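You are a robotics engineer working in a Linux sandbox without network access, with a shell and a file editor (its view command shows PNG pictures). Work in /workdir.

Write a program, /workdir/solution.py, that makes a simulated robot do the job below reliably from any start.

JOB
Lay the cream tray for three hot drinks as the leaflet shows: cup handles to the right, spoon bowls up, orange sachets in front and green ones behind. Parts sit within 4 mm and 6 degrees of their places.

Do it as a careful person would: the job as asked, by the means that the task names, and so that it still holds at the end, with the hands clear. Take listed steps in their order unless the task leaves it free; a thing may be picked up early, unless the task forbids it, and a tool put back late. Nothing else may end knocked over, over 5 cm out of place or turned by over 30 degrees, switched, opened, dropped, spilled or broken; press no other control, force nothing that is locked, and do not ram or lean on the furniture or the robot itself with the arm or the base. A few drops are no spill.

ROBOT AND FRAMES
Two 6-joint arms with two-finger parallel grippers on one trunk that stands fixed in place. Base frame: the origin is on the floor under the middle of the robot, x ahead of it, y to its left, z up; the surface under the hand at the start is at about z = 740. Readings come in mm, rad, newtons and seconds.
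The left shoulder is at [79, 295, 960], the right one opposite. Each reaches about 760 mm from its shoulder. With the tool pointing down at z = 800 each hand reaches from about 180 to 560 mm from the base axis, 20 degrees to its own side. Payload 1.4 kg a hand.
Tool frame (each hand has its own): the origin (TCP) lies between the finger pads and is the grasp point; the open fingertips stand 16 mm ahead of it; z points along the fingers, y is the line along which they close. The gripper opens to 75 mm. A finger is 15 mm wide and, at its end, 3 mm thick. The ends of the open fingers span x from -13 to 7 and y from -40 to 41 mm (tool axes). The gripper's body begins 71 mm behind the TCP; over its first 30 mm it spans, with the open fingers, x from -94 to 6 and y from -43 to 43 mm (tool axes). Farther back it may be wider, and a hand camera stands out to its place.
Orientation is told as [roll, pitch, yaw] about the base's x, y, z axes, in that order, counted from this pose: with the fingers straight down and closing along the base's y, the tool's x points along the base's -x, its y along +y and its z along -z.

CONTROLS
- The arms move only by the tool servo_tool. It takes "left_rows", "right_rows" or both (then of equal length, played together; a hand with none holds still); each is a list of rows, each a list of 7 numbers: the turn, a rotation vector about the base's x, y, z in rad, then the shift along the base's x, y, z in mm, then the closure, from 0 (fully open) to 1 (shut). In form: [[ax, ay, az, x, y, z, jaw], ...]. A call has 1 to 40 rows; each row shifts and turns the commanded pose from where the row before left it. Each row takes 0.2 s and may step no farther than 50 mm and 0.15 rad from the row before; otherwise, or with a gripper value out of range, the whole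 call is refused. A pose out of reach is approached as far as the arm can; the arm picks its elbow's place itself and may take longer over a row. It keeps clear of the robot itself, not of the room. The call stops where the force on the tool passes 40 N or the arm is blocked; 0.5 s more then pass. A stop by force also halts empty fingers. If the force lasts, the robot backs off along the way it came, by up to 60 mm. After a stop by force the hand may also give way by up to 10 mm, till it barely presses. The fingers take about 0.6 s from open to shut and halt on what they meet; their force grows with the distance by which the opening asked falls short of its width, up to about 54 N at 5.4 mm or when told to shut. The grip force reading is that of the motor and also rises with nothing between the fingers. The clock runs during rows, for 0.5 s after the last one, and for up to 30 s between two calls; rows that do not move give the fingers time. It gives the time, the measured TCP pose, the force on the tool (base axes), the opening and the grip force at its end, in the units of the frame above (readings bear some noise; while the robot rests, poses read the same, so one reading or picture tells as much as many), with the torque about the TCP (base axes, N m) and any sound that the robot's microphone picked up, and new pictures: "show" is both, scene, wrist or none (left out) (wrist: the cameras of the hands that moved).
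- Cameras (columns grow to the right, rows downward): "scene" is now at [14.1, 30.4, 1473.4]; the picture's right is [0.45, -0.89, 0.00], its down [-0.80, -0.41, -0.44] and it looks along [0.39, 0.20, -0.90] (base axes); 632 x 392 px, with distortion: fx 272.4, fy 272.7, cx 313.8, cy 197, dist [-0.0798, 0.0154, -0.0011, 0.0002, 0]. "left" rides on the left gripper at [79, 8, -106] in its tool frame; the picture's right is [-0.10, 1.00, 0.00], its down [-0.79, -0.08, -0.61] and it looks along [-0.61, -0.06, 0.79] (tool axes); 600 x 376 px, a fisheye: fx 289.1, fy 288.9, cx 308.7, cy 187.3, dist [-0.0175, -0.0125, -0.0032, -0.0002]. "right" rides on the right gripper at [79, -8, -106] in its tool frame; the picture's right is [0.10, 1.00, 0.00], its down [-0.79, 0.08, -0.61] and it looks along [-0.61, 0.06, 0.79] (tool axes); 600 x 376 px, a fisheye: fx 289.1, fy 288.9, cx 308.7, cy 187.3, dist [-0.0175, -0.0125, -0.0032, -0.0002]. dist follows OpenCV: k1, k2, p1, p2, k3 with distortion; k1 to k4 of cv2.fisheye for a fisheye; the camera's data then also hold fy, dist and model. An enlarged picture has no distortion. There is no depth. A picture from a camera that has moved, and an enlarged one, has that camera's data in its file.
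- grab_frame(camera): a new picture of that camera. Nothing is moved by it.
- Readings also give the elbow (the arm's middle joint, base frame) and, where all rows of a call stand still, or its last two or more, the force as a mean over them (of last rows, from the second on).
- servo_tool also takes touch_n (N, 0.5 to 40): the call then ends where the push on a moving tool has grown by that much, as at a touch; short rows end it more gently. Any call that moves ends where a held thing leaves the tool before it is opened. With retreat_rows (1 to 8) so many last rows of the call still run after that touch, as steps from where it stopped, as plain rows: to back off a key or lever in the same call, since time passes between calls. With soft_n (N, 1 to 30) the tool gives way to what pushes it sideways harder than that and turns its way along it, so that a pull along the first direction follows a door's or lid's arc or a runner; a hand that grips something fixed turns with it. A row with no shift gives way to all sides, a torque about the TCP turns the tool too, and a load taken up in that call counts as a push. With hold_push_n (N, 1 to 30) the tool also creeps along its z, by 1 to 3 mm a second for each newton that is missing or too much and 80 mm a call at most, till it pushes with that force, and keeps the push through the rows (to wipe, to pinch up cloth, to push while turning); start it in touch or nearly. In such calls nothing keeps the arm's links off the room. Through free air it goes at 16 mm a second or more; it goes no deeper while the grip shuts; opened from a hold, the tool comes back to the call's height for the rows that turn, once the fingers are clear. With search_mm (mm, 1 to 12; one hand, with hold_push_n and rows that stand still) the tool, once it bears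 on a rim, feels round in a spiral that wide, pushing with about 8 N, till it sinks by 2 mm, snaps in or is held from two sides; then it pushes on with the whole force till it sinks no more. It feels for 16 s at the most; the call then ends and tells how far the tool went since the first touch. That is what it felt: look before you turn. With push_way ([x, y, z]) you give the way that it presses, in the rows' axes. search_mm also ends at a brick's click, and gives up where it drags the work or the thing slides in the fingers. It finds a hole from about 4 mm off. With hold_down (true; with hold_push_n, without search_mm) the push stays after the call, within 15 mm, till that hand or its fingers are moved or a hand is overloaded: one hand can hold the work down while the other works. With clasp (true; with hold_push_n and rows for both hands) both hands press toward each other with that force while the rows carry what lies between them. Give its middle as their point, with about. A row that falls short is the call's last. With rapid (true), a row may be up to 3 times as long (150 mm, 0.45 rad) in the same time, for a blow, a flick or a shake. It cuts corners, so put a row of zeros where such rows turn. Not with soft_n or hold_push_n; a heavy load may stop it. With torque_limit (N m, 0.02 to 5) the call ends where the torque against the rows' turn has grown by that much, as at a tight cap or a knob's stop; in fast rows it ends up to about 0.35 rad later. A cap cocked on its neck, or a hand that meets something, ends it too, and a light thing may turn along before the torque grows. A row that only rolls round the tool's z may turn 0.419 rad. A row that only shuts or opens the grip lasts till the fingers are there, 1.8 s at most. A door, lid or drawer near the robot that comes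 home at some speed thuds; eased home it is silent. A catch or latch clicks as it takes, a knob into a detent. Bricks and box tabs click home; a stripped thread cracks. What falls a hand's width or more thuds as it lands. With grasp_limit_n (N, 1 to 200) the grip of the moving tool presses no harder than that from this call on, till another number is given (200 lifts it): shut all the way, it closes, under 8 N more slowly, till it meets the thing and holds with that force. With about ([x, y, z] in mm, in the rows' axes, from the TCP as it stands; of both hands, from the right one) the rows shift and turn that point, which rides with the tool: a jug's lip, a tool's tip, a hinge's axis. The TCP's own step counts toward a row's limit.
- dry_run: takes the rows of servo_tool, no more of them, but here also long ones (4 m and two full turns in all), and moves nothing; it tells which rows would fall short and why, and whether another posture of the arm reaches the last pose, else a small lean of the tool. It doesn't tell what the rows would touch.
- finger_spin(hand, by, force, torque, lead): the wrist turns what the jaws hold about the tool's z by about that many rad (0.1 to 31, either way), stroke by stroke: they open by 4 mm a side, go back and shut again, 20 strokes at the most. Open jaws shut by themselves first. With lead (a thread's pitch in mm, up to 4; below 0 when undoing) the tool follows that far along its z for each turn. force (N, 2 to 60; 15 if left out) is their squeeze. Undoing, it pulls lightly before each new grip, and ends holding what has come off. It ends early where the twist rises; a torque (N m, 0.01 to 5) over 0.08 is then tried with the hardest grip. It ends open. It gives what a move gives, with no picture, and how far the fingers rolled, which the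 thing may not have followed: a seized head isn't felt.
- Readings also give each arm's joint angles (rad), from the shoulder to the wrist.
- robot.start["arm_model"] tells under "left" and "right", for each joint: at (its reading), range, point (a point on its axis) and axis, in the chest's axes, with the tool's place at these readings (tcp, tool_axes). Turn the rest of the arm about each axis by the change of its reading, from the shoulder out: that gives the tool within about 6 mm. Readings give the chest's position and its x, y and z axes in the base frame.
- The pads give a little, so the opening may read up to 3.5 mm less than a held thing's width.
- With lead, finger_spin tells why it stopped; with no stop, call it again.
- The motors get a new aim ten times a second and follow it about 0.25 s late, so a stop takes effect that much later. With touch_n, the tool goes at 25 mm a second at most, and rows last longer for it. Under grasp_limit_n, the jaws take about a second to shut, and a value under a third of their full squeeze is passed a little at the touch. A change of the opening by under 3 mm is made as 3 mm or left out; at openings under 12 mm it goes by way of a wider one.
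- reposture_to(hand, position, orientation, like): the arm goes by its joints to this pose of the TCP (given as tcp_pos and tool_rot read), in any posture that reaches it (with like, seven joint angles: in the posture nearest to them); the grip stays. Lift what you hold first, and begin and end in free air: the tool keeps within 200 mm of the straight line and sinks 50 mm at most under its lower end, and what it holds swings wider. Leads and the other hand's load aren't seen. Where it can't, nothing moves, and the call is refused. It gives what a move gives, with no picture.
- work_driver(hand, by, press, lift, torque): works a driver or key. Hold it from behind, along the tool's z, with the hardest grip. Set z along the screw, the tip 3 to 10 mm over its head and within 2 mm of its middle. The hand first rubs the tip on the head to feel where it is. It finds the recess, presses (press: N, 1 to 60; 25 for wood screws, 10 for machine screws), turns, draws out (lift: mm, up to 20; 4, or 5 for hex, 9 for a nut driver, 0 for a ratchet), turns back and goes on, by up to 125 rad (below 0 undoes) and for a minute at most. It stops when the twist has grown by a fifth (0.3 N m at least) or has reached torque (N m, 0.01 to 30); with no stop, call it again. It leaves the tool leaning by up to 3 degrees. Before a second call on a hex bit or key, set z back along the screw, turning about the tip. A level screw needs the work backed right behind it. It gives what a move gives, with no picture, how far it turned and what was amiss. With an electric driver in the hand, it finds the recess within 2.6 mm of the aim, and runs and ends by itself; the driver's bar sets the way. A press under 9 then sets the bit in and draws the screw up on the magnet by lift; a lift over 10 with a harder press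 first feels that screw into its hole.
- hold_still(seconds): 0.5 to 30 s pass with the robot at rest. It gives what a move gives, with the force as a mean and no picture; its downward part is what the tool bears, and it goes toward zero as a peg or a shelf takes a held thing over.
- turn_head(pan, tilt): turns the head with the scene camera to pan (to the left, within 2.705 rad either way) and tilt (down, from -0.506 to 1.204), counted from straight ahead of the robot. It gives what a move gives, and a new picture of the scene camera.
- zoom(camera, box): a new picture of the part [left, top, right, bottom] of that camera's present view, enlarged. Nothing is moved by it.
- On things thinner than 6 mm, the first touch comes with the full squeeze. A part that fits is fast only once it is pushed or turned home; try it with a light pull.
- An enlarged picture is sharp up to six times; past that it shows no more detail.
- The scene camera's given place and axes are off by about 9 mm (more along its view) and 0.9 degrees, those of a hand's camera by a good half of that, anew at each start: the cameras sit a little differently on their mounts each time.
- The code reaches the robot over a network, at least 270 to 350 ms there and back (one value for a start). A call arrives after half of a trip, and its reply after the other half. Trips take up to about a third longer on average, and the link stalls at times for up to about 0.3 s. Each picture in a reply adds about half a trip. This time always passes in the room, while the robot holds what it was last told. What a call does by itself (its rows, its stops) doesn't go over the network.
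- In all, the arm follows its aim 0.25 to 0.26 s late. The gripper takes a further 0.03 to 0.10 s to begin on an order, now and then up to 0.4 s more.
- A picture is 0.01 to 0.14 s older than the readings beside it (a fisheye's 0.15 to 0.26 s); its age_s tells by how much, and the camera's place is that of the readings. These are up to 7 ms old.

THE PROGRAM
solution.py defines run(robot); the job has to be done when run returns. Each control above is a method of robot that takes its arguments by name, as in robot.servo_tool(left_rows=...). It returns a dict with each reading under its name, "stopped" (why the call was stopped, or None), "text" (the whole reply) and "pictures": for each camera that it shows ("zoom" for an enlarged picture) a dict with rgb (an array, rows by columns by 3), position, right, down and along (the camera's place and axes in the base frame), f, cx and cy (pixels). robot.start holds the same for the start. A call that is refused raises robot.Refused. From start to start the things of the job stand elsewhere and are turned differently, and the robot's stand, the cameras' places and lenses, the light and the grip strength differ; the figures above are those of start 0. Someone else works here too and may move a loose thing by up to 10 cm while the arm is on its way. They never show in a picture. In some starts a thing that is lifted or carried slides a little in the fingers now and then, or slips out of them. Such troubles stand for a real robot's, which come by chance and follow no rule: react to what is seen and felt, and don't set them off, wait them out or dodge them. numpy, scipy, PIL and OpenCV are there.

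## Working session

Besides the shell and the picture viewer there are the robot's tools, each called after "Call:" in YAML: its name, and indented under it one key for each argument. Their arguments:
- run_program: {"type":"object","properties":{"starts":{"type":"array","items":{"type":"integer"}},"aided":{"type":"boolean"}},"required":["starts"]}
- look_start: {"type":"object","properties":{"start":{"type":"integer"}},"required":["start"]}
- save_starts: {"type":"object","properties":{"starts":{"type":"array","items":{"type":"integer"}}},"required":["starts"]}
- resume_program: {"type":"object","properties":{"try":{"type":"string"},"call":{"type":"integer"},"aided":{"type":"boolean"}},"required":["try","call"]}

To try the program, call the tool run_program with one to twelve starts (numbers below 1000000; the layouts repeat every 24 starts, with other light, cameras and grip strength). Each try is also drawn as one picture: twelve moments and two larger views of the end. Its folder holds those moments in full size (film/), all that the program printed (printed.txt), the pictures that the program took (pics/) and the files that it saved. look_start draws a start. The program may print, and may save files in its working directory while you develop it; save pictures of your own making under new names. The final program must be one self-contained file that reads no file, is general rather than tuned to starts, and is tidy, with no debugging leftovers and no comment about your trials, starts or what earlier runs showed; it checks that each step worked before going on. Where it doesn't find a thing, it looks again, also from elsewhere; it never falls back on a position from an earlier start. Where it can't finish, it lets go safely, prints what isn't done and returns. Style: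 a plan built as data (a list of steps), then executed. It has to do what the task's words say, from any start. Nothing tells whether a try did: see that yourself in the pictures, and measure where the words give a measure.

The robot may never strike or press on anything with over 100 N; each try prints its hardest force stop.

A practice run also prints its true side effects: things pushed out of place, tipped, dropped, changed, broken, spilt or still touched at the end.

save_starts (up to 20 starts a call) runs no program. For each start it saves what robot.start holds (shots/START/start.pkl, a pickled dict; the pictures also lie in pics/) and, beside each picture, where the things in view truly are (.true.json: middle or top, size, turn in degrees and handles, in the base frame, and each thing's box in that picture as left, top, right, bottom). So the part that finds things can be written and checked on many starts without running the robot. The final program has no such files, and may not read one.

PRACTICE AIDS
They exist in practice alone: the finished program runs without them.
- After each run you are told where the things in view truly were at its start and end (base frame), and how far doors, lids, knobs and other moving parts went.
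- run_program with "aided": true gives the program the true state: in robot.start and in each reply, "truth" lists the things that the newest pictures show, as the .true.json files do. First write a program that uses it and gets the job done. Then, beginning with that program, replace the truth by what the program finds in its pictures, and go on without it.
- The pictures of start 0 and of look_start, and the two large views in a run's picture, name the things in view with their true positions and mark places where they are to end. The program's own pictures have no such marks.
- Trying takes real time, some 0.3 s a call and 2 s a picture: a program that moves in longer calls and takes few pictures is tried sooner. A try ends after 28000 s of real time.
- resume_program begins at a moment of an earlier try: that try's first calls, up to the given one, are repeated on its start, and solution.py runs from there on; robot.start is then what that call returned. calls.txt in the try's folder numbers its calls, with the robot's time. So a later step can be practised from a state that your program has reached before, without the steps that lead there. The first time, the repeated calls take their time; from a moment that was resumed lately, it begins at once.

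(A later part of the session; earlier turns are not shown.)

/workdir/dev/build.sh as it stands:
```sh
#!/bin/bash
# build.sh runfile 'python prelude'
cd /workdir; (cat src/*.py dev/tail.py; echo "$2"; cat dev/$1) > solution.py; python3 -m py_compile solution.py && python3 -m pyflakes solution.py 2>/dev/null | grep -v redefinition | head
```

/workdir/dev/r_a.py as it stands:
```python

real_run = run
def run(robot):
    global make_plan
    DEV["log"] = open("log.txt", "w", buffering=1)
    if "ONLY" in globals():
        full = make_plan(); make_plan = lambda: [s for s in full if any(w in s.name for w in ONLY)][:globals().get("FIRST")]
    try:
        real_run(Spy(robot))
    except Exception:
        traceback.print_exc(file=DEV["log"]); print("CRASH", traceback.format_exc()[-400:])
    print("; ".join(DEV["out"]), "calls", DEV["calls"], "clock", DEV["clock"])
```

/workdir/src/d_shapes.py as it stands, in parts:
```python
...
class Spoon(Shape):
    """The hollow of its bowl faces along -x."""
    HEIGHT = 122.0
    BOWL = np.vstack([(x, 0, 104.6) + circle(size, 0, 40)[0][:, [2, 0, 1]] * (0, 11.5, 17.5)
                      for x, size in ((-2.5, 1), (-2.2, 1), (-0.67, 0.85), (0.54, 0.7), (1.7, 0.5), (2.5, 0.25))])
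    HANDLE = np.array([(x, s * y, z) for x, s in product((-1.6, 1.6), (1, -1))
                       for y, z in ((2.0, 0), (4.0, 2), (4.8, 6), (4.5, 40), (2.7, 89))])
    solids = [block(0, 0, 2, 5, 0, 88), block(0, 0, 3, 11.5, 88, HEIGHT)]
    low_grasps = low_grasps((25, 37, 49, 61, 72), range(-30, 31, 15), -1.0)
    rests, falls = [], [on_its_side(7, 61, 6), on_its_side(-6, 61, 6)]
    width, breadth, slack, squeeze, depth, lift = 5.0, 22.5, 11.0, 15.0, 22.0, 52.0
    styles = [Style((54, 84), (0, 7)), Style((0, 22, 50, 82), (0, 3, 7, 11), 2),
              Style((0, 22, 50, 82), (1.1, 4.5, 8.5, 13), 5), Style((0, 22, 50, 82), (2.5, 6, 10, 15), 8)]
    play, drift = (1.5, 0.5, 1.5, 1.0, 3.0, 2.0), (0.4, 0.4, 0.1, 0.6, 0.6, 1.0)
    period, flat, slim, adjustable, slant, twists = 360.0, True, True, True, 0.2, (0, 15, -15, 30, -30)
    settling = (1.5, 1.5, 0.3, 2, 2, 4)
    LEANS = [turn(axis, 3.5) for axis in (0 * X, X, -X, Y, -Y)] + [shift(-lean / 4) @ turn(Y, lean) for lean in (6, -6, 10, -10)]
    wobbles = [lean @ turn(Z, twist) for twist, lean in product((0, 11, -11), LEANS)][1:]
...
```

Call:
run_program:
  starts: [172,175,176]
  aided: true

```text
start 172: the program ran to its end; ended at 889 s after 424 calls; force stops 0; side effects: none; picture: runs/040_start172/film.png
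truly, at the start (base frame, mm): cream guest tray middle [470.0, 170.0, 768.0], turned -90.0 degrees; red saucer middle [479.0, 497.0, 759.0], turned 33.0 degrees; red cup middle [416.0, -95.0, 775.0], turned 60.0 degrees; green saucer middle [650.0, 670.0, 750.0], turned -131.0 degrees; green cup middle [341.0, -207.0, 775.0], turned 0.0 degrees; blue saucer middle [300.0, 469.0, 759.0], turned -69.0 degrees; blue cup middle [317.0, -100.0, 775.0], turned 10.0 degrees; small mesh holder middle [712.0, 491.0, 776.0], turned -28.0 degrees; little spoon middle [493.0, -262.0, 814.0], turned -90.0 degrees; little spoon middle [535.0, -262.0, 814.0], turned -90.0 degrees; little spoon middle [577.0, -262.0, 814.0], turned -90.0 degrees; green sachet middle [548.0, -177.0, 794.0], turned -90.0 degrees; green sachet middle [521.0, -107.0, 794.0], turned -90.0 degrees; purple sachet middle [575.0, -107.0, 794.0], turned -90.0 degrees; purple sachet middle [521.0, -177.0, 794.0], turned -90.0 degrees; orange sachet middle [575.0, -177.0, 794.0], turned -90.0 degrees
truly, at the end (base frame, mm): cream guest tray middle [470.0, 170.0, 768.0], turned -90.0 degrees; red saucer middle [479.0, 497.0, 759.0], turned 33.0 degrees; red cup middle [416.0, -95.0, 775.0], turned 60.0 degrees; green saucer middle [650.0, 670.0, 750.0], turned -131.0 degrees; green cup middle [341.0, -207.0, 775.0], turned 0.0 degrees; blue saucer middle [300.0, 469.0, 759.0], turned -69.0 degrees; blue cup middle [317.0, -100.0, 775.0], turned 10.0 degrees; small mesh holder middle [543.0, 318.0, 789.0], turned -93.0 degrees; little spoon middle [493.0, -262.0, 814.0], turned 89.0 degrees; little spoon middle [536.0, -262.0, 814.0], turned -90.0 degrees; little spoon middle [563.0, 317.0, 818.0],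 turned -94.0 degrees; green sachet middle [548.0, -177.0, 794.0], turned -90.0 degrees; green sachet middle [521.0, -107.0, 794.0], turned -90.0 degrees; purple sachet middle [575.0, -107.0, 794.0], turned -90.0 degrees; purple sachet middle [521.0, -177.0, 794.0], turned -90.0 degrees; orange sachet middle [575.0, -177.0, 794.0], turned -90.0 degrees
hhol 1.0/1.0; <the spoon slipped from the left hand>; <FOUND spoon True>; sspo 0.0/0.4; sspo 0.8/0.9; sspo 1.2/2.2 calls 424 clock 886.1

start 175: the program ran to its end; ended at 632 s after 276 calls; force stops 0; side effects: none; picture: runs/040_start175/film.png
truly, at the start (base frame, mm): cream guest tray middle [416.0, 301.0, 768.0], turned -91.0 degrees; red saucer middle [379.0, 788.0, 755.0], turned -156.0 degrees; red cup middle [359.0, 37.0, 775.0], turned 59.0 degrees; green saucer middle [484.0, 590.0, 759.0], turned -91.0 degrees; green cup middle [259.0, -86.0, 775.0], turned -16.0 degrees; blue saucer middle [264.0, 587.0, 759.0], turned -91.0 degrees; blue cup middle [260.0, 32.0, 775.0], turned 9.0 degrees; small mesh holder middle [550.0, 744.0, 785.0], turned -39.0 degrees; little spoon middle [435.0, -131.0, 814.0], turned -91.0 degrees; little spoon middle [477.0, -132.0, 814.0], turned -91.0 degrees; little spoon middle [519.0, -132.0, 814.0], turned -91.0 degrees; green sachet middle [491.0, -47.0, 794.0], turned -91.0 degrees; green sachet middle [464.0, 23.0, 794.0], turned -91.0 degrees; purple sachet middle [518.0, 23.0, 794.0], turned -91.0 degrees; purple sachet middle [464.0, -47.0, 794.0], turned -91.0 degrees; orange sachet middle [518.0, -47.0, 794.0], turned -91.0 degrees
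truly, at the end (base frame, mm): cream guest tray middle [416.0, 301.0, 768.0], turned -91.0 degrees; red saucer middle [379.0, 788.0, 755.0], turned -156.0 degrees; red cup middle [359.0, 37.0, 775.0], turned 59.0 degrees; green saucer middle [484.0, 590.0, 759.0], turned -91.0 degrees; green cup middle [259.0, -86.0, 775.0], turned -16.0 degrees; blue saucer middle [264.0, 587.0, 759.0], turned -91.0 degrees; blue cup middle [260.0, 32.0, 775.0], turned 9.0 degrees; small mesh holder middle [490.0, 448.0, 789.0], turned -88.0 degrees; little spoon middle [509.0, 448.0, 818.0], turned -87.0 degrees; little spoon middle [477.0, -132.0, 814.0], turned -91.0 degrees; little spoon middle [519.0, -132.0, 814.0], turned -91.0 degrees; green sachet middle [491.0, -47.0, 794.0], turned -91.0 degrees; green sachet middle [464.0, 23.0, 794.0], turned -91.0 degrees; purple sachet middle [518.0, 23.0, 794.0], turned -91.0 degrees; purple sachet middle [464.0, -47.0, 794.0], turned -91.0 degrees; orange sachet middle [518.0, -47.0, 794.0], turned -91.0 degrees
hhol 1.1/1.0; <the spoon slipped from the left hand>; <FOUND spoon True>; <the yellow jar has been moved>; <FOUND spoon True>; <FOUND yellow jar True>; sspo 0.4/0.6 calls 276 clock 627.4

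start 176: the program ran to its end; ended at 513 s after 213 calls; force stops 0; side effects: none; picture: runs/040_start176/film.png
truly, at the start (base frame, mm): cream guest tray middle [412.0, 152.0, 768.0], turned -90.0 degrees; red saucer middle [366.0, 695.0, 750.0], turned -51.0 degrees; red cup middle [359.0, -113.0, 775.0], turned 60.0 degrees; green saucer middle [453.0, 488.0, 759.0], turned 173.0 degrees; green cup middle [284.0, -245.0, 775.0], turned 50.0 degrees; blue saucer middle [257.0, 437.0, 759.0], turned -90.0 degrees; blue cup middle [260.0, -118.0, 775.0], turned 10.0 degrees; small mesh holder middle [651.0, 488.0, 776.0], turned 13.0 degrees; little spoon middle [437.0, -280.0, 814.0], turned -90.0 degrees; little spoon middle [479.0, -280.0, 814.0], turned -90.0 degrees; little spoon middle [521.0, -280.0, 814.0], turned -90.0 degrees; green sachet middle [491.0, -195.0, 794.0], turned -90.0 degrees; green sachet middle [464.0, -125.0, 794.0], turned -90.0 degrees; purple sachet middle [518.0, -125.0, 794.0], turned -90.0 degrees; purple sachet middle [464.0, -195.0, 794.0], turned -90.0 degrees; orange sachet middle [518.0, -195.0, 794.0], turned -90.0 degrees
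truly, at the end (base frame, mm): cream guest tray middle [412.0, 152.0, 768.0], turned -90.0 degrees; red saucer middle [366.0, 695.0, 750.0], turned -51.0 degrees; red cup middle [359.0, -113.0, 775.0], turned 60.0 degrees; green saucer middle [453.0, 488.0, 759.0], turned 173.0 degrees; green cup middle [284.0, -245.0, 775.0], turned 50.0 degrees; blue saucer middle [257.0, 437.0, 759.0], turned -90.0 degrees; blue cup middle [260.0, -118.0, 775.0], turned 10.0 degrees; small mesh holder middle [485.0, 301.0, 789.0], turned 35.0 degrees; little spoon middle [460.0, 313.0, 825.0], turned -101.0 degrees; little spoon middle [479.0, -279.0, 814.0], turned -91.0 degrees; little spoon middle [521.0, -279.0, 814.0], turned -91.0 degrees; green sachet middle [491.0, -195.0, 794.0], turned -90.0 degrees; green sachet middle [464.0, -125.0, 794.0], turned -90.0 degrees; purple sachet middle [518.0, -125.0, 794.0], turned -90.0 degrees; purple sachet middle [464.0, -195.0, 794.0], turned -90.0 degrees; orange sachet middle [518.0, -195.0, 794.0], turned -90.0 degrees
Not done: spoon on the holder
hhol 0.5/2.8; <the spoon slipped from the left hand>; <FOUND spoon True>; <FOUND spoon True>; <there is no way to bring the spoon to its place>; <there is no way to bring the spoon to its place> calls 213 clock 511.5
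```

```bash
cd /workdir; f=runs/040_start176/log.txt; n=$(grep -n "INJECTED DROP spoon" $f | cut -d: -f1); sed -n "$n,+30p" $f | cut -c1-150; grep -B4 -A8 "has been moved" runs/040_start175/log.txt | cut -c1-160;  grep -E "route|pressed|width|measure.*spoon" runs/040_start172/log.txt | tail -12 | cut -c1-120
```

```text
INJECTED DROP spoon 26
  SOUND 153 heard: thud
  lost at 0.0 4.5
TROUBLE Trouble('the spoon slipped from the left hand') call 153 carry_out:2662 put:2336 travel:2131 swing:360 follow:354 play_rows:332 check_grip:318
  way 1
doubts
sighting spoon [440.2 357.0 756.0] 90.0 0.36
sighting spoon [411.2 362.7 756.0] 90.0 0.28
sighting spoon [529.2 279.5 756.0] 90.0 0.82
FOUND spoon True [535.4 277.3 756.3] 91.22 [429.9 302.3 852.1]
===== spoon 2 call 168 clock 331.5 cpu 56
  way 1
L029! c170 cam[-0.0 -0.5 -0.2 -0.0 -0.0 -0.0] tray 0.91/162
  way 1
L030 c173 cam[-0.1 0.2 0.1 0.2 -0.0 0.0] tray 0.88/333
  way 1
measure L031 spoon 0.55/83 mine -402.3 -148.6 -3688.0 0.0 0.0 TRUE 67.0 -431.0 65.0 -1.0 0.0
doubts
sighting spoon [408.7 340.9 756.0] 90.0 0.19
sighting spoon [437.7 355.9 756.0] 90.0 0.29
sighting spoon [387.4 374.1 756.0] 90.0 0.37
sighting spoon [578.0 352.9 756.0] 90.0 0.41
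sighting spoon [565.0 334.6 743.0] 90.0 0.6
sighting spoon [420.7 348.9 743.0] 90.0 0.0
sighting spoon [401.6 388.1 743.0] 90.0 0.23
sighting spoon [381.6 290.4 743.0] 90.0 0.0
FOUND spoon True [561.9 334.2 742.7] 91.86 [535.4 277.3 756.3]
===== spoon 3 call 187 clock 369.7 cpu 78
  way 1
L032! c189 cam[0.2 -0.2 -0.2 -0.0 -0.1 -0.0] tray 0.91/134
  way 1
route spoon 6.1 right True True
  way 1
L026! c150 cam[0.4 -0.2 -0.4 0.0 0.2 -0.1] sspo 0.76/85 [-0.7 -1.3 0.6 -0.3 -4.4 2.5] tray 0.81/380
doubts yjar 0.00/118 yjar 0.00/118
TROUBLE Trouble('the yellow jar has been moved') call 151 carry_out:2661 pick:2258 approach:2226 check_round:2214
  way 1
doubts
sighting spoon [ 327.3 -117.5  756.0] 90.0 1.0
FOUND spoon True [ 325.0 -118.1  755.7] 87.93 [ 322.4 -117.9  760.0]
sighting yellow jar [ 260.0 -218.3  746.0] 0.0 0.86
FOUND yellow jar True [ 261.8 -220.5  742.4] 0.0 [ 313.5 -176.3  740.7]
===== spoon 3 call 165 clock 361.6 cpu 89
  way 1
route spoon 50.1 left False True
  pressed [ 0.5  0.3  3.2 -0.8 -0.4  0.7] [-2.7  1.4 10.5]
  width 5.9
  width 4.6
measure L045 spoon 0.98/51 mine 23.5 -431.7 64.7 179.8 0.4 TRUE 23.0 -432.0 65.0 179.0 0.0
route spoon 27.9 right False True
  width 3.0
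  width 4.6
measure L061 spoon 0.91/114 mine 91.8 146.1 69.1 26.6 0.6 TRUE 92.0 146.0 69.0 26.0 0.0
route spoon 4.0 left True False
  width 21.6
measure L072 spoon 0.86/113 mine 92.8 146.6 69.0 -4.2 0.6 TRUE 93.0 147.0 69.0 -4.0 0.0
```

```bash
cd /workdir; sed -i 's/rests, falls = \[\], \[on_its_side(7, 61, 6), on_its_side(-6, 61, 6)\]/rests, falls = [], [on_its_side(height, 61, 6) for height in (7, -6, 80)]/' src/d_shapes.py; dev/build.sh r_a.py 'ONLY=("sachet",);FIRST=1;DROP={"sachet":(1,)};MOST_MOVES=6'
```

```text
(no output)
```

Call:
run_program:
  starts: [177,179,182,185]
  aided: true

```text
start 177: the program ran to its end; ended at 507 s after 248 calls; force stops 0; side effects: none; picture: runs/041_start177/film.png
truly, at the start (base frame, mm): cream guest tray middle [420.0, 220.0, 768.0], turned -90.0 degrees; red saucer middle [367.0, 684.0, 758.0], turned -104.0 degrees; red cup middle [366.0, -45.0, 775.0], turned 60.0 degrees; green saucer middle [485.0, 510.0, 759.0], turned -90.0 degrees; green cup middle [267.0, -168.0, 775.0], turned -15.0 degrees; blue saucer middle [265.0, 505.0, 759.0], turned -90.0 degrees; blue cup middle [267.0, -50.0, 775.0], turned 10.0 degrees; small mesh holder middle [607.0, 672.0, 776.0], turned 114.0 degrees; little spoon middle [444.0, -212.0, 814.0], turned -90.0 degrees; little spoon middle [486.0, -212.0, 814.0], turned -90.0 degrees; little spoon middle [528.0, -212.0, 814.0], turned -90.0 degrees; green sachet middle [498.0, -127.0, 794.0], turned -90.0 degrees; green sachet middle [471.0, -57.0, 794.0], turned -90.0 degrees; purple sachet middle [525.0, -57.0, 794.0], turned -90.0 degrees; purple sachet middle [471.0, -127.0, 794.0], turned -90.0 degrees; orange sachet middle [525.0, -127.0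, 794.0], turned -90.0 degrees
truly, at the end (base frame, mm): cream guest tray middle [420.0, 220.0, 768.0], turned -90.0 degrees; red saucer middle [367.0, 684.0, 758.0], turned -104.0 degrees; red cup middle [366.0, -45.0, 775.0], turned 60.0 degrees; green saucer middle [485.0, 510.0, 759.0], turned -90.0 degrees; green cup middle [267.0, -168.0, 775.0], turned -15.0 degrees; blue saucer middle [265.0, 505.0, 759.0], turned -90.0 degrees; blue cup middle [267.0, -50.0, 775.0], turned 10.0 degrees; small mesh holder middle [607.0, 672.0, 776.0], turned 114.0 degrees; little spoon middle [444.0, -212.0, 814.0], turned -90.0 degrees; little spoon middle [486.0, -212.0, 814.0], turned -90.0 degrees; little spoon middle [528.0, -212.0, 814.0], turned -90.0 degrees; green sachet middle [499.0, -127.0, 794.0], turned -90.0 degrees; green sachet middle [518.0, 206.0, 795.0], turned -90.0 degrees; purple sachet middle [526.0, -57.0, 794.0], turned -90.0 degrees; purple sachet middle [472.0, -127.0, 794.0], turned -90.0 degrees; orange sachet middle [526.0, -127.0, 794.0], turned -90.0 degrees
<the green sachet slipped from the left hand>; <FOUND green sachet True>; gsac 0.7/0.8; gsac 0.3/0.2 calls 248 clock 505.8

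start 179: the program ran to its end; ended at 521 s after 193 calls; force stops 0; side effects: none; picture: runs/041_start179/film.png
truly, at the start (base frame, mm): cream guest tray middle [420.0, 170.0, 768.0], turned -90.0 degrees; red saucer middle [360.0, 565.0, 759.0], turned -90.0 degrees; red cup middle [366.0, -95.0, 775.0], turned 60.0 degrees; green saucer middle [676.0, 500.0, 750.0], turned 74.0 degrees; green cup middle [253.0, -238.0, 775.0], turned -28.0 degrees; blue saucer middle [265.0, 455.0, 759.0], turned -90.0 degrees; blue cup middle [267.0, -100.0, 775.0], turned 10.0 degrees; small mesh holder middle [485.0, 722.0, 776.0], turned -66.0 degrees; little spoon middle [443.0, -262.0, 814.0], turned -90.0 degrees; little spoon middle [485.0, -262.0, 814.0], turned -90.0 degrees; little spoon middle [527.0, -262.0, 814.0], turned -90.0 degrees; green sachet middle [498.0, -177.0, 794.0], turned -90.0 degrees; green sachet middle [471.0, -107.0, 794.0], turned -90.0 degrees; purple sachet middle [525.0, -107.0, 794.0], turned -90.0 degrees; purple sachet middle [471.0, -177.0, 794.0], turned -90.0 degrees; orange sachet middle [525.0, -177.0, 794.0], turned -90.0 degrees
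truly, at the end (base frame, mm): cream guest tray middle [420.0, 170.0, 768.0], turned -90.0 degrees; red saucer middle [360.0, 565.0, 759.0], turned -90.0 degrees; red cup middle [366.0, -95.0, 775.0], turned 60.0 degrees; green saucer middle [676.0, 500.0, 750.0], turned 74.0 degrees; green cup middle [253.0, -238.0, 775.0], turned -28.0 degrees; blue saucer middle [265.0, 455.0, 759.0], turned -90.0 degrees; blue cup middle [267.0, -100.0, 775.0], turned 10.0 degrees; small mesh holder middle [485.0, 722.0, 776.0], turned -66.0 degrees; little spoon middle [443.0, -262.0, 814.0], turned -90.0 degrees; little spoon middle [485.0, -262.0, 814.0], turned -90.0 degrees; little spoon middle [527.0, -262.0, 814.0], turned -90.0 degrees; green sachet middle [499.0, -177.0, 794.0], turned -90.0 degrees; green sachet middle [412.0, -69.0, 781.0], turned -83.0 degrees; purple sachet middle [526.0, -108.0, 794.0], turned -90.0 degrees; purple sachet middle [472.0, -177.0, 794.0], turned -90.0 degrees; orange sachet middle [526.0, -178.0, 794.0], turned -90.0 degrees
Not done: green sachet on the tray
<the green sachet slipped from the left hand>; <FOUND green sachet True>; <FOUND green sachet True>; <FOUND green sachet True>; <FOUND green sachet True>; <FOUND green sachet True>; <FOUND green sachet True> calls 193 clock 479.4

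start 182: the program ran to its end; ended at 319 s after 156 calls; force stops 0; side effects: none; picture: runs/041_start182/film.png
truly, at the start (base frame, mm): cream guest tray middle [470.0, 141.0, 768.0], turned -90.0 degrees; red saucer middle [414.0, 591.0, 759.0], turned -174.0 degrees; red cup middle [415.0, -124.0, 775.0], turned 60.0 degrees; green saucer middle [535.0, 431.0, 759.0], turned -90.0 degrees; green cup middle [316.0, -247.0, 775.0], turned -15.0 degrees; blue saucer middle [315.0, 426.0, 759.0], turned -90.0 degrees; blue cup middle [316.0, -129.0, 775.0], turned 10.0 degrees; small mesh holder middle [664.0, 544.0, 776.0], turned 55.0 degrees; little spoon middle [493.0, -291.0, 814.0], turned -90.0 degrees; little spoon middle [535.0, -291.0, 814.0], turned -90.0 degrees; little spoon middle [577.0, -291.0, 814.0], turned -90.0 degrees; green sachet middle [547.0, -206.0, 794.0], turned -90.0 degrees; green sachet middle [520.0, -136.0, 794.0], turned -90.0 degrees; purple sachet middle [574.0, -136.0, 794.0], turned -90.0 degrees; purple sachet middle [520.0, -206.0, 794.0], turned -90.0 degrees; orange sachet middle [574.0, -206.0, 794.0], turned -90.0 degrees
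truly, at the end (base frame, mm): cream guest tray middle [470.0, 141.0, 768.0], turned -90.0 degrees; red saucer middle [414.0, 591.0, 759.0], turned -174.0 degrees; red cup middle [415.0, -124.0, 775.0], turned 60.0 degrees; green saucer middle [535.0, 431.0, 759.0], turned -90.0 degrees; green cup middle [316.0, -247.0, 775.0], turned -15.0 degrees; blue saucer middle [315.0, 426.0, 759.0], turned -90.0 degrees; blue cup middle [316.0, -129.0, 775.0], turned 10.0 degrees; small mesh holder middle [664.0, 544.0, 776.0], turned 55.0 degrees; little spoon middle [493.0, -291.0, 814.0], turned -90.0 degrees; little spoon middle [535.0, -291.0, 814.0], turned -90.0 degrees; little spoon middle [577.0, -291.0, 814.0], turned -90.0 degrees; green sachet middle [544.0, -203.0, 794.0], turned -90.0 degrees; green sachet middle [568.0, 127.0, 795.0], turned -90.0 degrees; purple sachet middle [571.0, -134.0, 794.0], turned -90.0 degrees; purple sachet middle [517.0, -203.0, 794.0], turned -90.0 degrees; orange sachet middle [571.0, -203.0, 794.0], turned -90.0 degrees
<the green sachet slipped from the left hand>; <FOUND green sachet True>; gsac 0.1/0.5 calls 156 clock 316.7

start 185: the program ran to its end; ended at 395 s after 185 calls; force stops 0; side effects: none; picture: runs/041_start185/film.png
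truly, at the start (base frame, mm): cream guest tray middle [420.0, 270.0, 768.0], turned -90.0 degrees; red saucer middle [365.0, 715.0, 759.0], turned 119.0 degrees; red cup middle [366.0, 5.0, 775.0], turned 60.0 degrees; green saucer middle [569.0, 580.0, 757.0], turned -16.0 degrees; green cup middle [266.0, -118.0, 775.0], turned -15.0 degrees; blue saucer middle [265.0, 555.0, 759.0], turned -90.0 degrees; blue cup middle [267.0, 0.0, 775.0], turned 10.0 degrees; small mesh holder middle [501.0, 717.0, 785.0], turned -171.0 degrees; little spoon middle [444.0, -162.0, 814.0], turned -90.0 degrees; little spoon middle [486.0, -162.0, 814.0], turned -90.0 degrees; little spoon middle [528.0, -162.0, 814.0], turned -90.0 degrees; green sachet middle [498.0, -77.0, 794.0], turned -90.0 degrees; green sachet middle [471.0, -7.0, 794.0], turned -90.0 degrees; purple sachet middle [525.0, -7.0, 794.0], turned -90.0 degrees; purple sachet middle [471.0, -77.0, 794.0], turned -90.0 degrees; orange sachet middle [525.0, -77.0, 794.0], turned -90.0 degrees
truly, at the end (base frame, mm): cream guest tray middle [420.0, 270.0, 768.0], turned -90.0 degrees; red saucer middle [365.0, 715.0, 759.0], turned 119.0 degrees; red cup middle [366.0, 5.0, 775.0], turned 60.0 degrees; green saucer middle [569.0, 580.0, 757.0], turned -16.0 degrees; green cup middle [266.0, -118.0, 775.0], turned -15.0 degrees; blue saucer middle [265.0, 555.0, 759.0], turned -90.0 degrees; blue cup middle [267.0, 0.0, 775.0], turned 10.0 degrees; small mesh holder middle [501.0, 717.0, 785.0], turned -171.0 degrees; little spoon middle [444.0, -162.0, 814.0], turned -90.0 degrees; little spoon middle [486.0, -162.0, 814.0], turned -90.0 degrees; little spoon middle [528.0, -162.0, 814.0], turned -90.0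 degrees; green sachet middle [498.0, -77.0, 794.0], turned -90.0 degrees; green sachet middle [519.0, 255.0, 795.0], turned -91.0 degrees; purple sachet middle [525.0, -7.0, 794.0], turned -90.0 degrees; purple sachet middle [471.0, -77.0, 794.0], turned -90.0 degrees; orange sachet middle [525.0, -77.0, 794.0], turned -90.0 degrees
<the green sachet slipped from the left hand>; <FOUND green sachet True>; gsac 0.6/0.5 calls 185 clock 393.6
```

```bash
cd /workdir; cp -r src src_bak_0915; cat dev/build.sh; cat dev/r_a.py; wc -l src/*.py dev/tail.py; grep -n "note(\|record(" src/*.py | wc -l
```

```text
#!/bin/bash
# build.sh runfile 'python prelude'
cd /workdir; (cat src/*.py dev/tail.py; echo "$2"; cat dev/$1) > solution.py; python3 -m py_compile solution.py && python3 -m pyflakes solution.py 2>/dev/null | grep -v redefinition | head

real_run = run
def run(robot):
    global make_plan
    DEV["log"] = open("log.txt", "w", buffering=1)
    if "ONLY" in globals():
        full = make_plan(); make_plan = lambda: [s for s in full if any(w in s.name for w in ONLY)][:globals().get("FIRST")]
    try:
        real_run(Spy(robot))
    except Exception:
        traceback.print_exc(file=DEV["log"]); print("CRASH", traceback.format_exc()[-400:])
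    print("; ".join(DEV["out"]), "calls", DEV["calls"], "clock", DEV["clock"])
    95 src/a_geom.py
   298 src/b_arm.py
   253 src/c_view.py
   572 src/d_shapes.py
   563 src/e_world.py
   333 src/f_plan.py
   311 src/g_skills.py
   315 src/h_run.py
   103 dev/tail.py
  2843 total
35
```

```bash
cd /workdir; cat src/h_run.py
```

```text
# ------------------------------------------------------------------ the job

ROUGH, FINE, FINEST = (6.5, 12.0), (3.0, 4.5), (1.6, 2.5)      # mm and degrees that are aimed at
ALLOWED = (3.8, 5.7)                                            # and those that will do in the end
MOST_MOVES = 9


@dataclass(eq=False)
class Step:
    """Bring a thing of this name to a pose in the frame of its support."""
    name: str
    support: str
    pose: np.ndarray
    rim: float
    lift: float = 35.0
    period: float = 0.0
    aim: tuple = FINE
    patience: int = 2       # how often it is placed for the sake of that aim


def make_plan():
    def on_tray(xy):
        return shift(*xy, TRAY.FLOOR)
    slots, drinks = slot_places(*TRAY.RACK), ("blue", "green", "red")
    rows = ("orange", "orange", "purple", "purple", "green", "green")

    def cutlery(aim):
        yield Step("holder", "tray", on_tray(TRAY.HOLDER_RING), 6.2, period=120, aim=aim, patience=5)
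        for tube in HOLDER.TUBES:
            yield Step("spoon", "holder", tube @ shift(z=HOLDER.FLOOR), HOLDER.TUBE_TOP - HOLDER.FLOOR, HOLDER.wall, 360)
    return [*(Step(rows[i] + " sachet", "tray", on_tray(slots[i]), 33.4, 92, 360) for i in (5, 3, 1, 4, 2, 0)),
            *cutlery(ROUGH),        # the spoons push the holder about as they go in,
            *cutlery(FINEST),       # so it is set right when all are in
            *(Step(colour + " jar", "tray", on_tray(ring), 6.1) for colour, ring in TRAY.JAR_RINGS.items()),
            *(Step(colour + " lid", colour + " jar", shift(z=JAR.HEIGHT - LID.SEAT), LID.SEAT) for colour in TRAY.JAR_RINGS),
            *(Step(colour + " saucer", "tray", on_tray(TRAY.SAUCER_RINGS[colour]), 2.1) for colour in drinks),
            *(Step(colour + " cup", colour + " saucer", upright(0, 0, SAUCER.WELL, -90), 2.7, 40, 360) for colour in drinks[::-1])]


INVENTORY = [("box", FULL_BOX, WHITE), ("stand", STAND, ANY),
             *((f"{colour} {kind}", shape, COLOURS[colour]) for kind, shape in (("cup", CUP), ("saucer", SAUCER))
               for colour in ("red", "green", "blue")),
             ("holder", HOLDER, BLACK),
             *((f"{colour} {kind}", shape, COLOURS[colour]) for kind, shape in (("jar", JAR), ("lid", LID))
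               for colour in ("yellow", "white"))]


class Job:
    """Works through a plan, always at the first step that the table does not show to be done."""

    def __init__(self, robot, plan):
        self.plan, self.arms = plan, [Arm(robot, "left"), Arm(robot, "right")]
        self.world = World(robot, self.arms)
        self.hands, self.moves, self.placings = Hands(self.world), Counter(), Counter()
        self.measured = []      # the things that have been measured since the last move
        self.troubles = (Trouble, robot.Refused, ValueError)

    def named(self, name):
        return [thing for thing in self.world.things if thing.name == name and not thing.lost]

    def survey(self):
        """Find everything with the head's camera, calibrate the hands, and look with them for what is still missing."""
        world = self.world
        for arm in self.arms:
            arm.swing([PARKED[arm.name]])
        world.find_tray()
        world.find_plate()
        world.search(world.expect("leaflet", LEAFLET, ANY), [world.zoom(apply(world.tray.pose, [250, 0, 110]), 400)],
                     world.tray.pose[:2, 3] + [[120, -100], [300, 100]])
        world.look_over()
        for entry in INVENTORY:
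            world.search(world.expect(*entry), world.panorama)
            self.unpack()
        for arm in self.arms:
            self.hands.calibrate(arm)

    def unpack(self):
        """Add the sachets and the spoons once the box and the stand are found."""
        for box in self.named("box"):
            if box.shape is FULL_BOX:
                self.world.find_sachets(box)
        for stand in self.named("stand"):
            if not any(thing.shape is SPOON for thing in self.world.things):
                self.world.find_spoons(stand)

    def review(self):
        """Check that everything is where it is believed to be, and look for whatever is not."""
        world = self.world
        world.look_over()
        things = sorted((thing for thing in world.things if thing.shape is not LEAFLET), key=lambda thing: thing.level)
        for thing in things:
            if thing.lost or thing in [arm.held for arm in self.arms]:
                continue
            agreement = world.agreement(thing, world.panorama)
            if agreement < BORNE_OUT:
                note("MOVED", thing.name, agreement)
                before = thing.local, thing.covariance, thing.support
                thing.lose()
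                if not self.find(thing, max(BORNE_OUT, agreement + 0.2)) and agreement > 0.35:
                    thing.local, thing.covariance, thing.support = before
        for thing in things:
            if thing.lost and not thing.support and not self.find(thing):
                self.hands.look_about(thing)
            if not thing.lost and not thing.fallen:
                thing.backdrop = world.panorama
        self.unpack()

    def find(self, thing, least=BORNE_OUT):
        """Look for a lost thing: in the places near where it was, then round that spot, then everywhere."""
        world, spot = self.world, thing.last[:2, 3]
        places = [place for place in self.nests(thing) if norm(place.poses()[0][:2, 3] - spot) < (20 if thing.shape.slim else 80)]
        quality, T, support = world.search_at(thing, places)
        near = np.clip(spot + [[-150], [150]], *WORK_AREA)
        if quality > 0.8 or not world.search(thing, [world.zoom(np.r_[spot, MAT], 230)], near, max(least, quality)):
            if quality > least + 0.08:
                thing.put(T, SEEN_FROM_AFAR, support)
            else:
                world.search(thing, world.panorama, WORK_AREA, least)
        note("FOUND", thing.name, not thing.lost, thing.pose[:3, 3], tilt_of(thing.pose), thing.last[:3, 3])
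        return not thing.lost

    def place(self, step):
        """The step's place, turned as the tray is as far as its support allows; None if that is not known."""
        for support in self.named(step.support):
            twist, period = yaw_of(self.world.tray.pose) - yaw_of(support.pose), support.shape.period
            local = turn(Z, twist - wrap(twist, period) if period else twist) @ step.pose
            return Place(support, local, step.rim, step.lift, step.period)
        return None

    def nests(self, thing):
        """The free places in which a thing of this shape can stand."""
        tray, kind = self.world.tray, thing.name.split()[-1]
        places = [self.place(step) for step in self.plan if step.name.endswith(kind)]
        if thing.shape is SACHET:
            places += [Place(box, shift(x, y, BOX.FLOOR), 33.8, SACHET.lift, 360)
                       for box in self.named("box") for x, y in slot_places(0, 0)]
        elif thing.shape is SPOON:
            places = [replace(place, period=30) for place in places if place]
            places += [Place(stand, shift(x, 0, STAND.FLOOR), 41.5, SPOON.lift, 30)
                       for stand in self.named("stand") for x in STAND.HOLES]
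        elif thing.shape is CUP:
            places = [replace(place, period=45) for place in places if place]
        elif thing.shape.tips:
            places += [Place(tray, shift(*ring, TRAY.FLOOR), 2.1) for ring in TRAY.SAUCER_RINGS.values()]
        others = [other for other in self.world.things if other.shape.tips and other is not thing]
        return [place for place in places if place and all(
            other is place.support or norm(other.pose[:3, 3] - place.poses()[0][:3, 3]) > 15 for other in others)]

    def occupant(self, step):
        place = self.place(step)
        return next((thing for thing in self.named(step.name) if place and place.holds(thing)), None)

    def error(self, step):
        """By how many mm and degrees the step's thing is off: on its support, and at last also on the tray."""
        thing, place = self.occupant(step), self.place(step)
        if thing is None:
            return np.full(2, np.inf)
        on_tray = [Place(self.world.tray, below.pose @ step.pose, period=step.period)
                   for below in self.plan[:self.plan.index(step)] if below.name == step.support and below.aim is not ROUGH]
        return np.max([each.error(thing) for each in (place, *on_tray)], axis=0)

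    def is_done(self, step):
        riders = self.world.load(self.occupant(step))[1:]
        worth_refining = self.placings[step] < step.patience and all(rider.shape.slim for rider in riders)
        return np.all(self.error(step) < np.maximum(step.aim, 0 if worth_refining else ALLOWED))

    def next_step(self):
        """The first step that is not done; one that is only not exact is passed over when it has had its moves."""
        for step in self.plan:
            thing = self.occupant(step)
            if self.is_done(step) or thing and self.moves[step] >= MOST_MOVES:
                continue
            if thing and thing not in self.measured:
                self.measure(thing)
            if not self.is_done(step):
                return step
        return None

    def measure(self, thing):
        """Measure a thing that has been placed, along with a loose thing that carries it."""
        thing = thing.support if thing.support and thing.support.shape.tips else thing
        load = self.world.load(thing)
        closely = thing.fallen or load[-1].shape.slim and len(load) > 1
        if not (closely and self.attempt(self.hands.inspect, thing)):
            self.world.measure(thing)
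        self.measured += load

    def next_move(self, step, place):
        """The best move toward a step; None if a closer look shows that the thing has to be sought again."""
        taken = [self.occupant(other) for other in self.plan]
        things = [self.occupant(step)] if self.occupant(step) else [t for t in self.named(step.name) if t not in taken]
        if not place or not things:
            raise Trouble(f"the {step.name if place else step.support} cannot be found")
        moves, planner = [], self.hands.planner
        for thing in [thing for thing in things if thing.fallen] or things:
            if thing.fallen:
                self.measure(thing)
                if thing.lost:
                    return None
            loaded = len(self.world.load(thing)) > 1
            if isinstance(thing.shape, Holder):
                thing.shape = FULL_HOLDER if loaded else HOLDER
            nearly_right = place.holds(thing) and place.error(thing)[1] < 18
            if thing.shape.adjustable and nearly_right and (loaded or self.moves[step] % 3):
                moves += [planner.adjustment(arm, thing, place) for arm in self.arms]
                if np.isfinite(min(moves).cost):
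                    break
            stations = [nest for nest in self.nests(thing) if not nest.holds(thing)]
            if thing.shape is SPOON:
                stations = [replace(place, period=30)] + [nest for nest in stations if thing.fallen and nest.support.shape is STAND]
            moves.append(planner.route(thing, place, stations))
        move = min(moves)
        if not np.isfinite(move.cost):
            if not move.thing.support:
                move.thing.lose()
                self.hands.look_about(move.thing)
            raise Trouble(f"there is no way to bring the {step.name} to its place")
        note("route", move.thing.name, round(move.cost, 1), move.arm.name, move.goal is place, "A" if move.in_place else move.passed)
        return move

    def carry_out(self, step):
        """Make one move toward a step."""
        hands, place = self.hands, self.place(step)
        move, self.measured = self.next_move(step, place), []
        if move is None:
            return
        thing = move.thing
        origin = next((nest for nest in self.nests(thing) if nest.holds(thing)), None) or Place(
            self.world.tray, inverse(self.world.tray.pose) @ thing.pose, 0.0, thing.lift, 360 if thing.fallen else 15)
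        try:
            if move.in_place:
                hands.adjust(move.arm, thing, move.grasp, place, move.in_place)
            else:
                hands.pick(move.arm, thing, move.grasp)
                hands.put(hands.hand_over(move.arm, move.goal) if move.passed else move.arm, move.goal)
            self.placings[step] += move.goal is place
            for arm in self.arms:
                hands.park(arm)
            self.measure(thing)
            if move.goal is place and not self.is_done(step):
                hands.planner.failures.append(move)
        except self.troubles as trouble:
            note("TROUBLE", trouble)
            hands.planner.failures.append(move)
            self.recover(thing, move.goal, origin)

    def attempt(self, action, *arguments):
        """Whether the action runs without trouble."""
        try:
            action(*arguments)
        except self.troubles as trouble:
            note("TROUBLE again", trouble)
            return False
        return True

    def get_clear(self, shape):
        """Draw both hands back and park the empty ones. Returns the arm that still holds something, if one does."""
        for _ in range(3):
            for arm in sorted(self.arms, key=lambda arm: bool(arm.held)):
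                self.attempt(self.hands.withdraw, arm, shape)
            if all([self.attempt(self.hands.park, arm) for arm in self.arms]):
                break
        return next((arm for arm in self.arms if arm.held), None)

    def recover(self, thing, goal, origin):
        """Get the hands clear. If one still holds the thing, look about, and put it at its goal or else anywhere safe."""
        if not thing.support and not thing.lost and all(arm.held is not thing for arm in self.arms):
            thing.lose()
        arm = self.get_clear(thing.shape)
        if arm:
            self.attempt(self.review)
        for place, anyhow in ((goal, False), (origin, False), *((nest, True) for nest in [origin, *self.nests(thing)])):
            if arm and not place.support.lost:
                self.attempt(self.hands.put, arm, place, anyhow)
                arm = self.get_clear(thing.shape)
        if arm:
            self.attempt(self.hands.let_down, arm)
            self.get_clear(thing.shape)
        if thing.support:
            self.measure(thing)
        elif not thing.lost:
            thing.lose()

    def work(self):
        self.survey()
        while True:
            self.review()
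            step = self.next_step()
            if step is None:
                for thing in filter(None, map(self.occupant, self.plan)):
                    if thing not in self.measured:
                        self.measure(thing)
                step = self.next_step()
            if step is None or self.moves[step] >= MOST_MOVES:
                return
            self.moves[step] += 1
            note("=====", step.name, self.moves[step])
            if not self.attempt(self.carry_out, step):
                self.moves[step], self.measured = self.moves[step] + MOST_MOVES // 3, []


def run(robot):
    job = Job(robot, make_plan())
    note("job", job)
    try:
        job.work()
    except job.troubles as trouble:
        note("TROUBLE final", trouble)
        print("Stopped:", trouble)
    for step in {(step.name, step.pose.tobytes()): step for step in job.plan}.values():
        if not (job.world.tray and np.all(job.error(step) <= (4.0, 6.0))):
            print("Not done:", step.name, "on the", step.support)
    note("end", job)
```

```bash
cd /workdir; grep -n -B1 "note(\|record(" src/[a-g]*.py | cut -c1-200; tail -20 src/a_geom.py; head -30 src/a_geom.py
```

```text
src/a_geom.py-89-
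src/a_geom.py:90:def note(*words):
--
src/a_geom.py-92-
src/a_geom.py:93:def record(*things):
--
src/b_arm.py-218-        if self.held and self.closure == 1 and self.width < max(0.8 * self.held_width - 4, 0.3 * self.held_width):
src/b_arm.py:219:            note("  lost at", self.width, self.held_width)
--
src/e_world.py-321-                quality *= min(1, 1.5 * novelty(apply(thing.pose, self.outline(view, thing).at)).mean())
src/e_world.py:322:            note("sighting", thing.name, T[:3, 3], tilt_of(T), round(quality, 2))
--
src/e_world.py-338-            quality = self.quality(view, thing, fit)
src/e_world.py:339:            note("  sought at", thing.name, thing.pose[:3, 3], quality)
--
src/e_world.py-351-            thing.local, thing.covariance = before
src/e_world.py:352:            note("doubt", thing.name, fit.support(thing), fit.seen(thing))
--
src/e_world.py-389-                    self.untwist(hand_views, each)
src/e_world.py:390:            note("measure", each, fit)
src/e_world.py:391:        record(self, views[0], views[1:], load, [each.pose for each in load])
--
src/e_world.py-438-        self.plate = self.plate.moved(upright(offset, 0, 0, -slope / DEG))
src/e_world.py:439:        note("plate", offset, -slope / DEG)
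--
src/e_world.py-461-            sachet.name, sachet.colour = colour + " sachet", COLOURS[colour]
src/e_world.py:462:            note(colour, colour_share(seen, sachet.colour))
--
src/e_world.py-488-        fit = max(fits, key=lambda fit: fit.support(fingers))
src/e_world.py:489:        note("fingers", fit.x, len(fits), fit.support(fingers))
--
src/e_world.py-524-        _, fit, supports, view.pose, poses = max(attempts, key=lambda attempt: attempt[0])
src/e_world.py:525:        note("look", arm, fit, things, len(attempts))
src/e_world.py:526:        record(self, view, extra, loose, poses)
--
src/f_plan.py-302-            if path[-1] == 1:
src/f_plan.py:303:                note("  way", len(path) - 1, *[self.exposure(arm, nodes[p]).diagonal(1).sum() for p in ([0, 1], path) if arm.held])
--
src/g_skills.py-114-        self.watch(arm, things, both=both)
src/g_skills.py:115:        note("  approach", arm.miss(target(shape.depth + 14)))
--
src/g_skills.py-120-        arm.settle(target(0), within=0.9)
src/g_skills.py:121:        note("  at", arm.miss(target(0)), arm.force)
--
src/g_skills.py-127-        arm.squeeze(thing.shape.squeeze)
src/g_skills.py:128:        note("  width", arm.width)
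--
src/g_skills.py-146-            arm.follow([shift(z=-7) @ arm.command], 3)
src/g_skills.py:147:            note("  pressed", arm.miss(thing.pose @ grasp), arm.force)
--
src/g_skills.py-159-        cost, chosen, meeting = self.planner.meeting(giver, inverse(giver.grip), taker, thing, onward)
src/g_skills.py:160:        note("  meeting", cost)
--
src/g_skills.py-182-        costs = self.planner.leaving(arm, thing, place, inverse(arm.grip)[None])[..., 0]
src/g_skills.py:183:        note("  put cost", costs.min(), costs.min(1))
--
src/g_skills.py-197-            view = self.watch(arm, things, thing.middle, both, not anyhow)
src/g_skills.py:198:            note("  lower", height, miss(height), arm.force, place)
--
src/g_skills.py-209-            arm.settle(target(edge), foot)
src/g_skills.py:210:            note("  at rim", miss(edge))
--
src/g_skills.py-243-            arm.settle(seat @ grasp, within=0.5)
src/g_skills.py:244:            note("  pinch", arm.miss(seat @ grasp))
--
src/g_skills.py-252-                miss = arm.miss(target, arm.grip[:3, 3])
src/g_skills.py:253:                note("  turn", miss, arm.force, place)
--
src/g_skills.py-267-        place.seat(thing)
src/g_skills.py:268:        note("placed", place, thing)
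--
src/g_skills.py-288-                  max(straight, default=shape.depth + HOVER), 9)
src/g_skills.py:289:        note("  released", max(straight, default=0) - shape.depth)
    return np.arccos(np.clip(T[2, 2], -1, 1)) / DEG


def wrap(degrees, period=360.0):
    return (degrees + period / 2) % period - period / 2


def upright(x, y, z, yaw=0.0):
    return shift(x, y, z) @ turn(Z, yaw)


def norm(v):
    return float(np.linalg.norm(v))

def note(*words):
    pass

def record(*things):
    pass

from collections import Counter
from contextlib import suppress
from dataclasses import dataclass, replace
from functools import cache
from heapq import heappop, heappush
from itertools import product

import cv2
import numpy as np
from scipy.linalg import block_diag
from scipy.ndimage import gaussian_filter1d, maximum_filter
from scipy.spatial.distance import cdist
from scipy.spatial.transform import Rotation
from scipy.stats import siegelslopes

# ------------------------------------------------------------------ geometry
# Poses are 4 x 4 matrices, lengths are in mm.

X, Y, Z = np.eye(3)
DEG = np.pi / 180


def unit(v):
    v = np.asarray(v, float)
    return v / np.maximum(np.linalg.norm(v, axis=-1, keepdims=True), 1e-9)


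def pose(position=(0, 0, 0), rotation=None):
    T = np.zeros(np.shape(position)[:-1] + (4, 4)) + np.eye(4)
    T[..., :3, 3] = position
```

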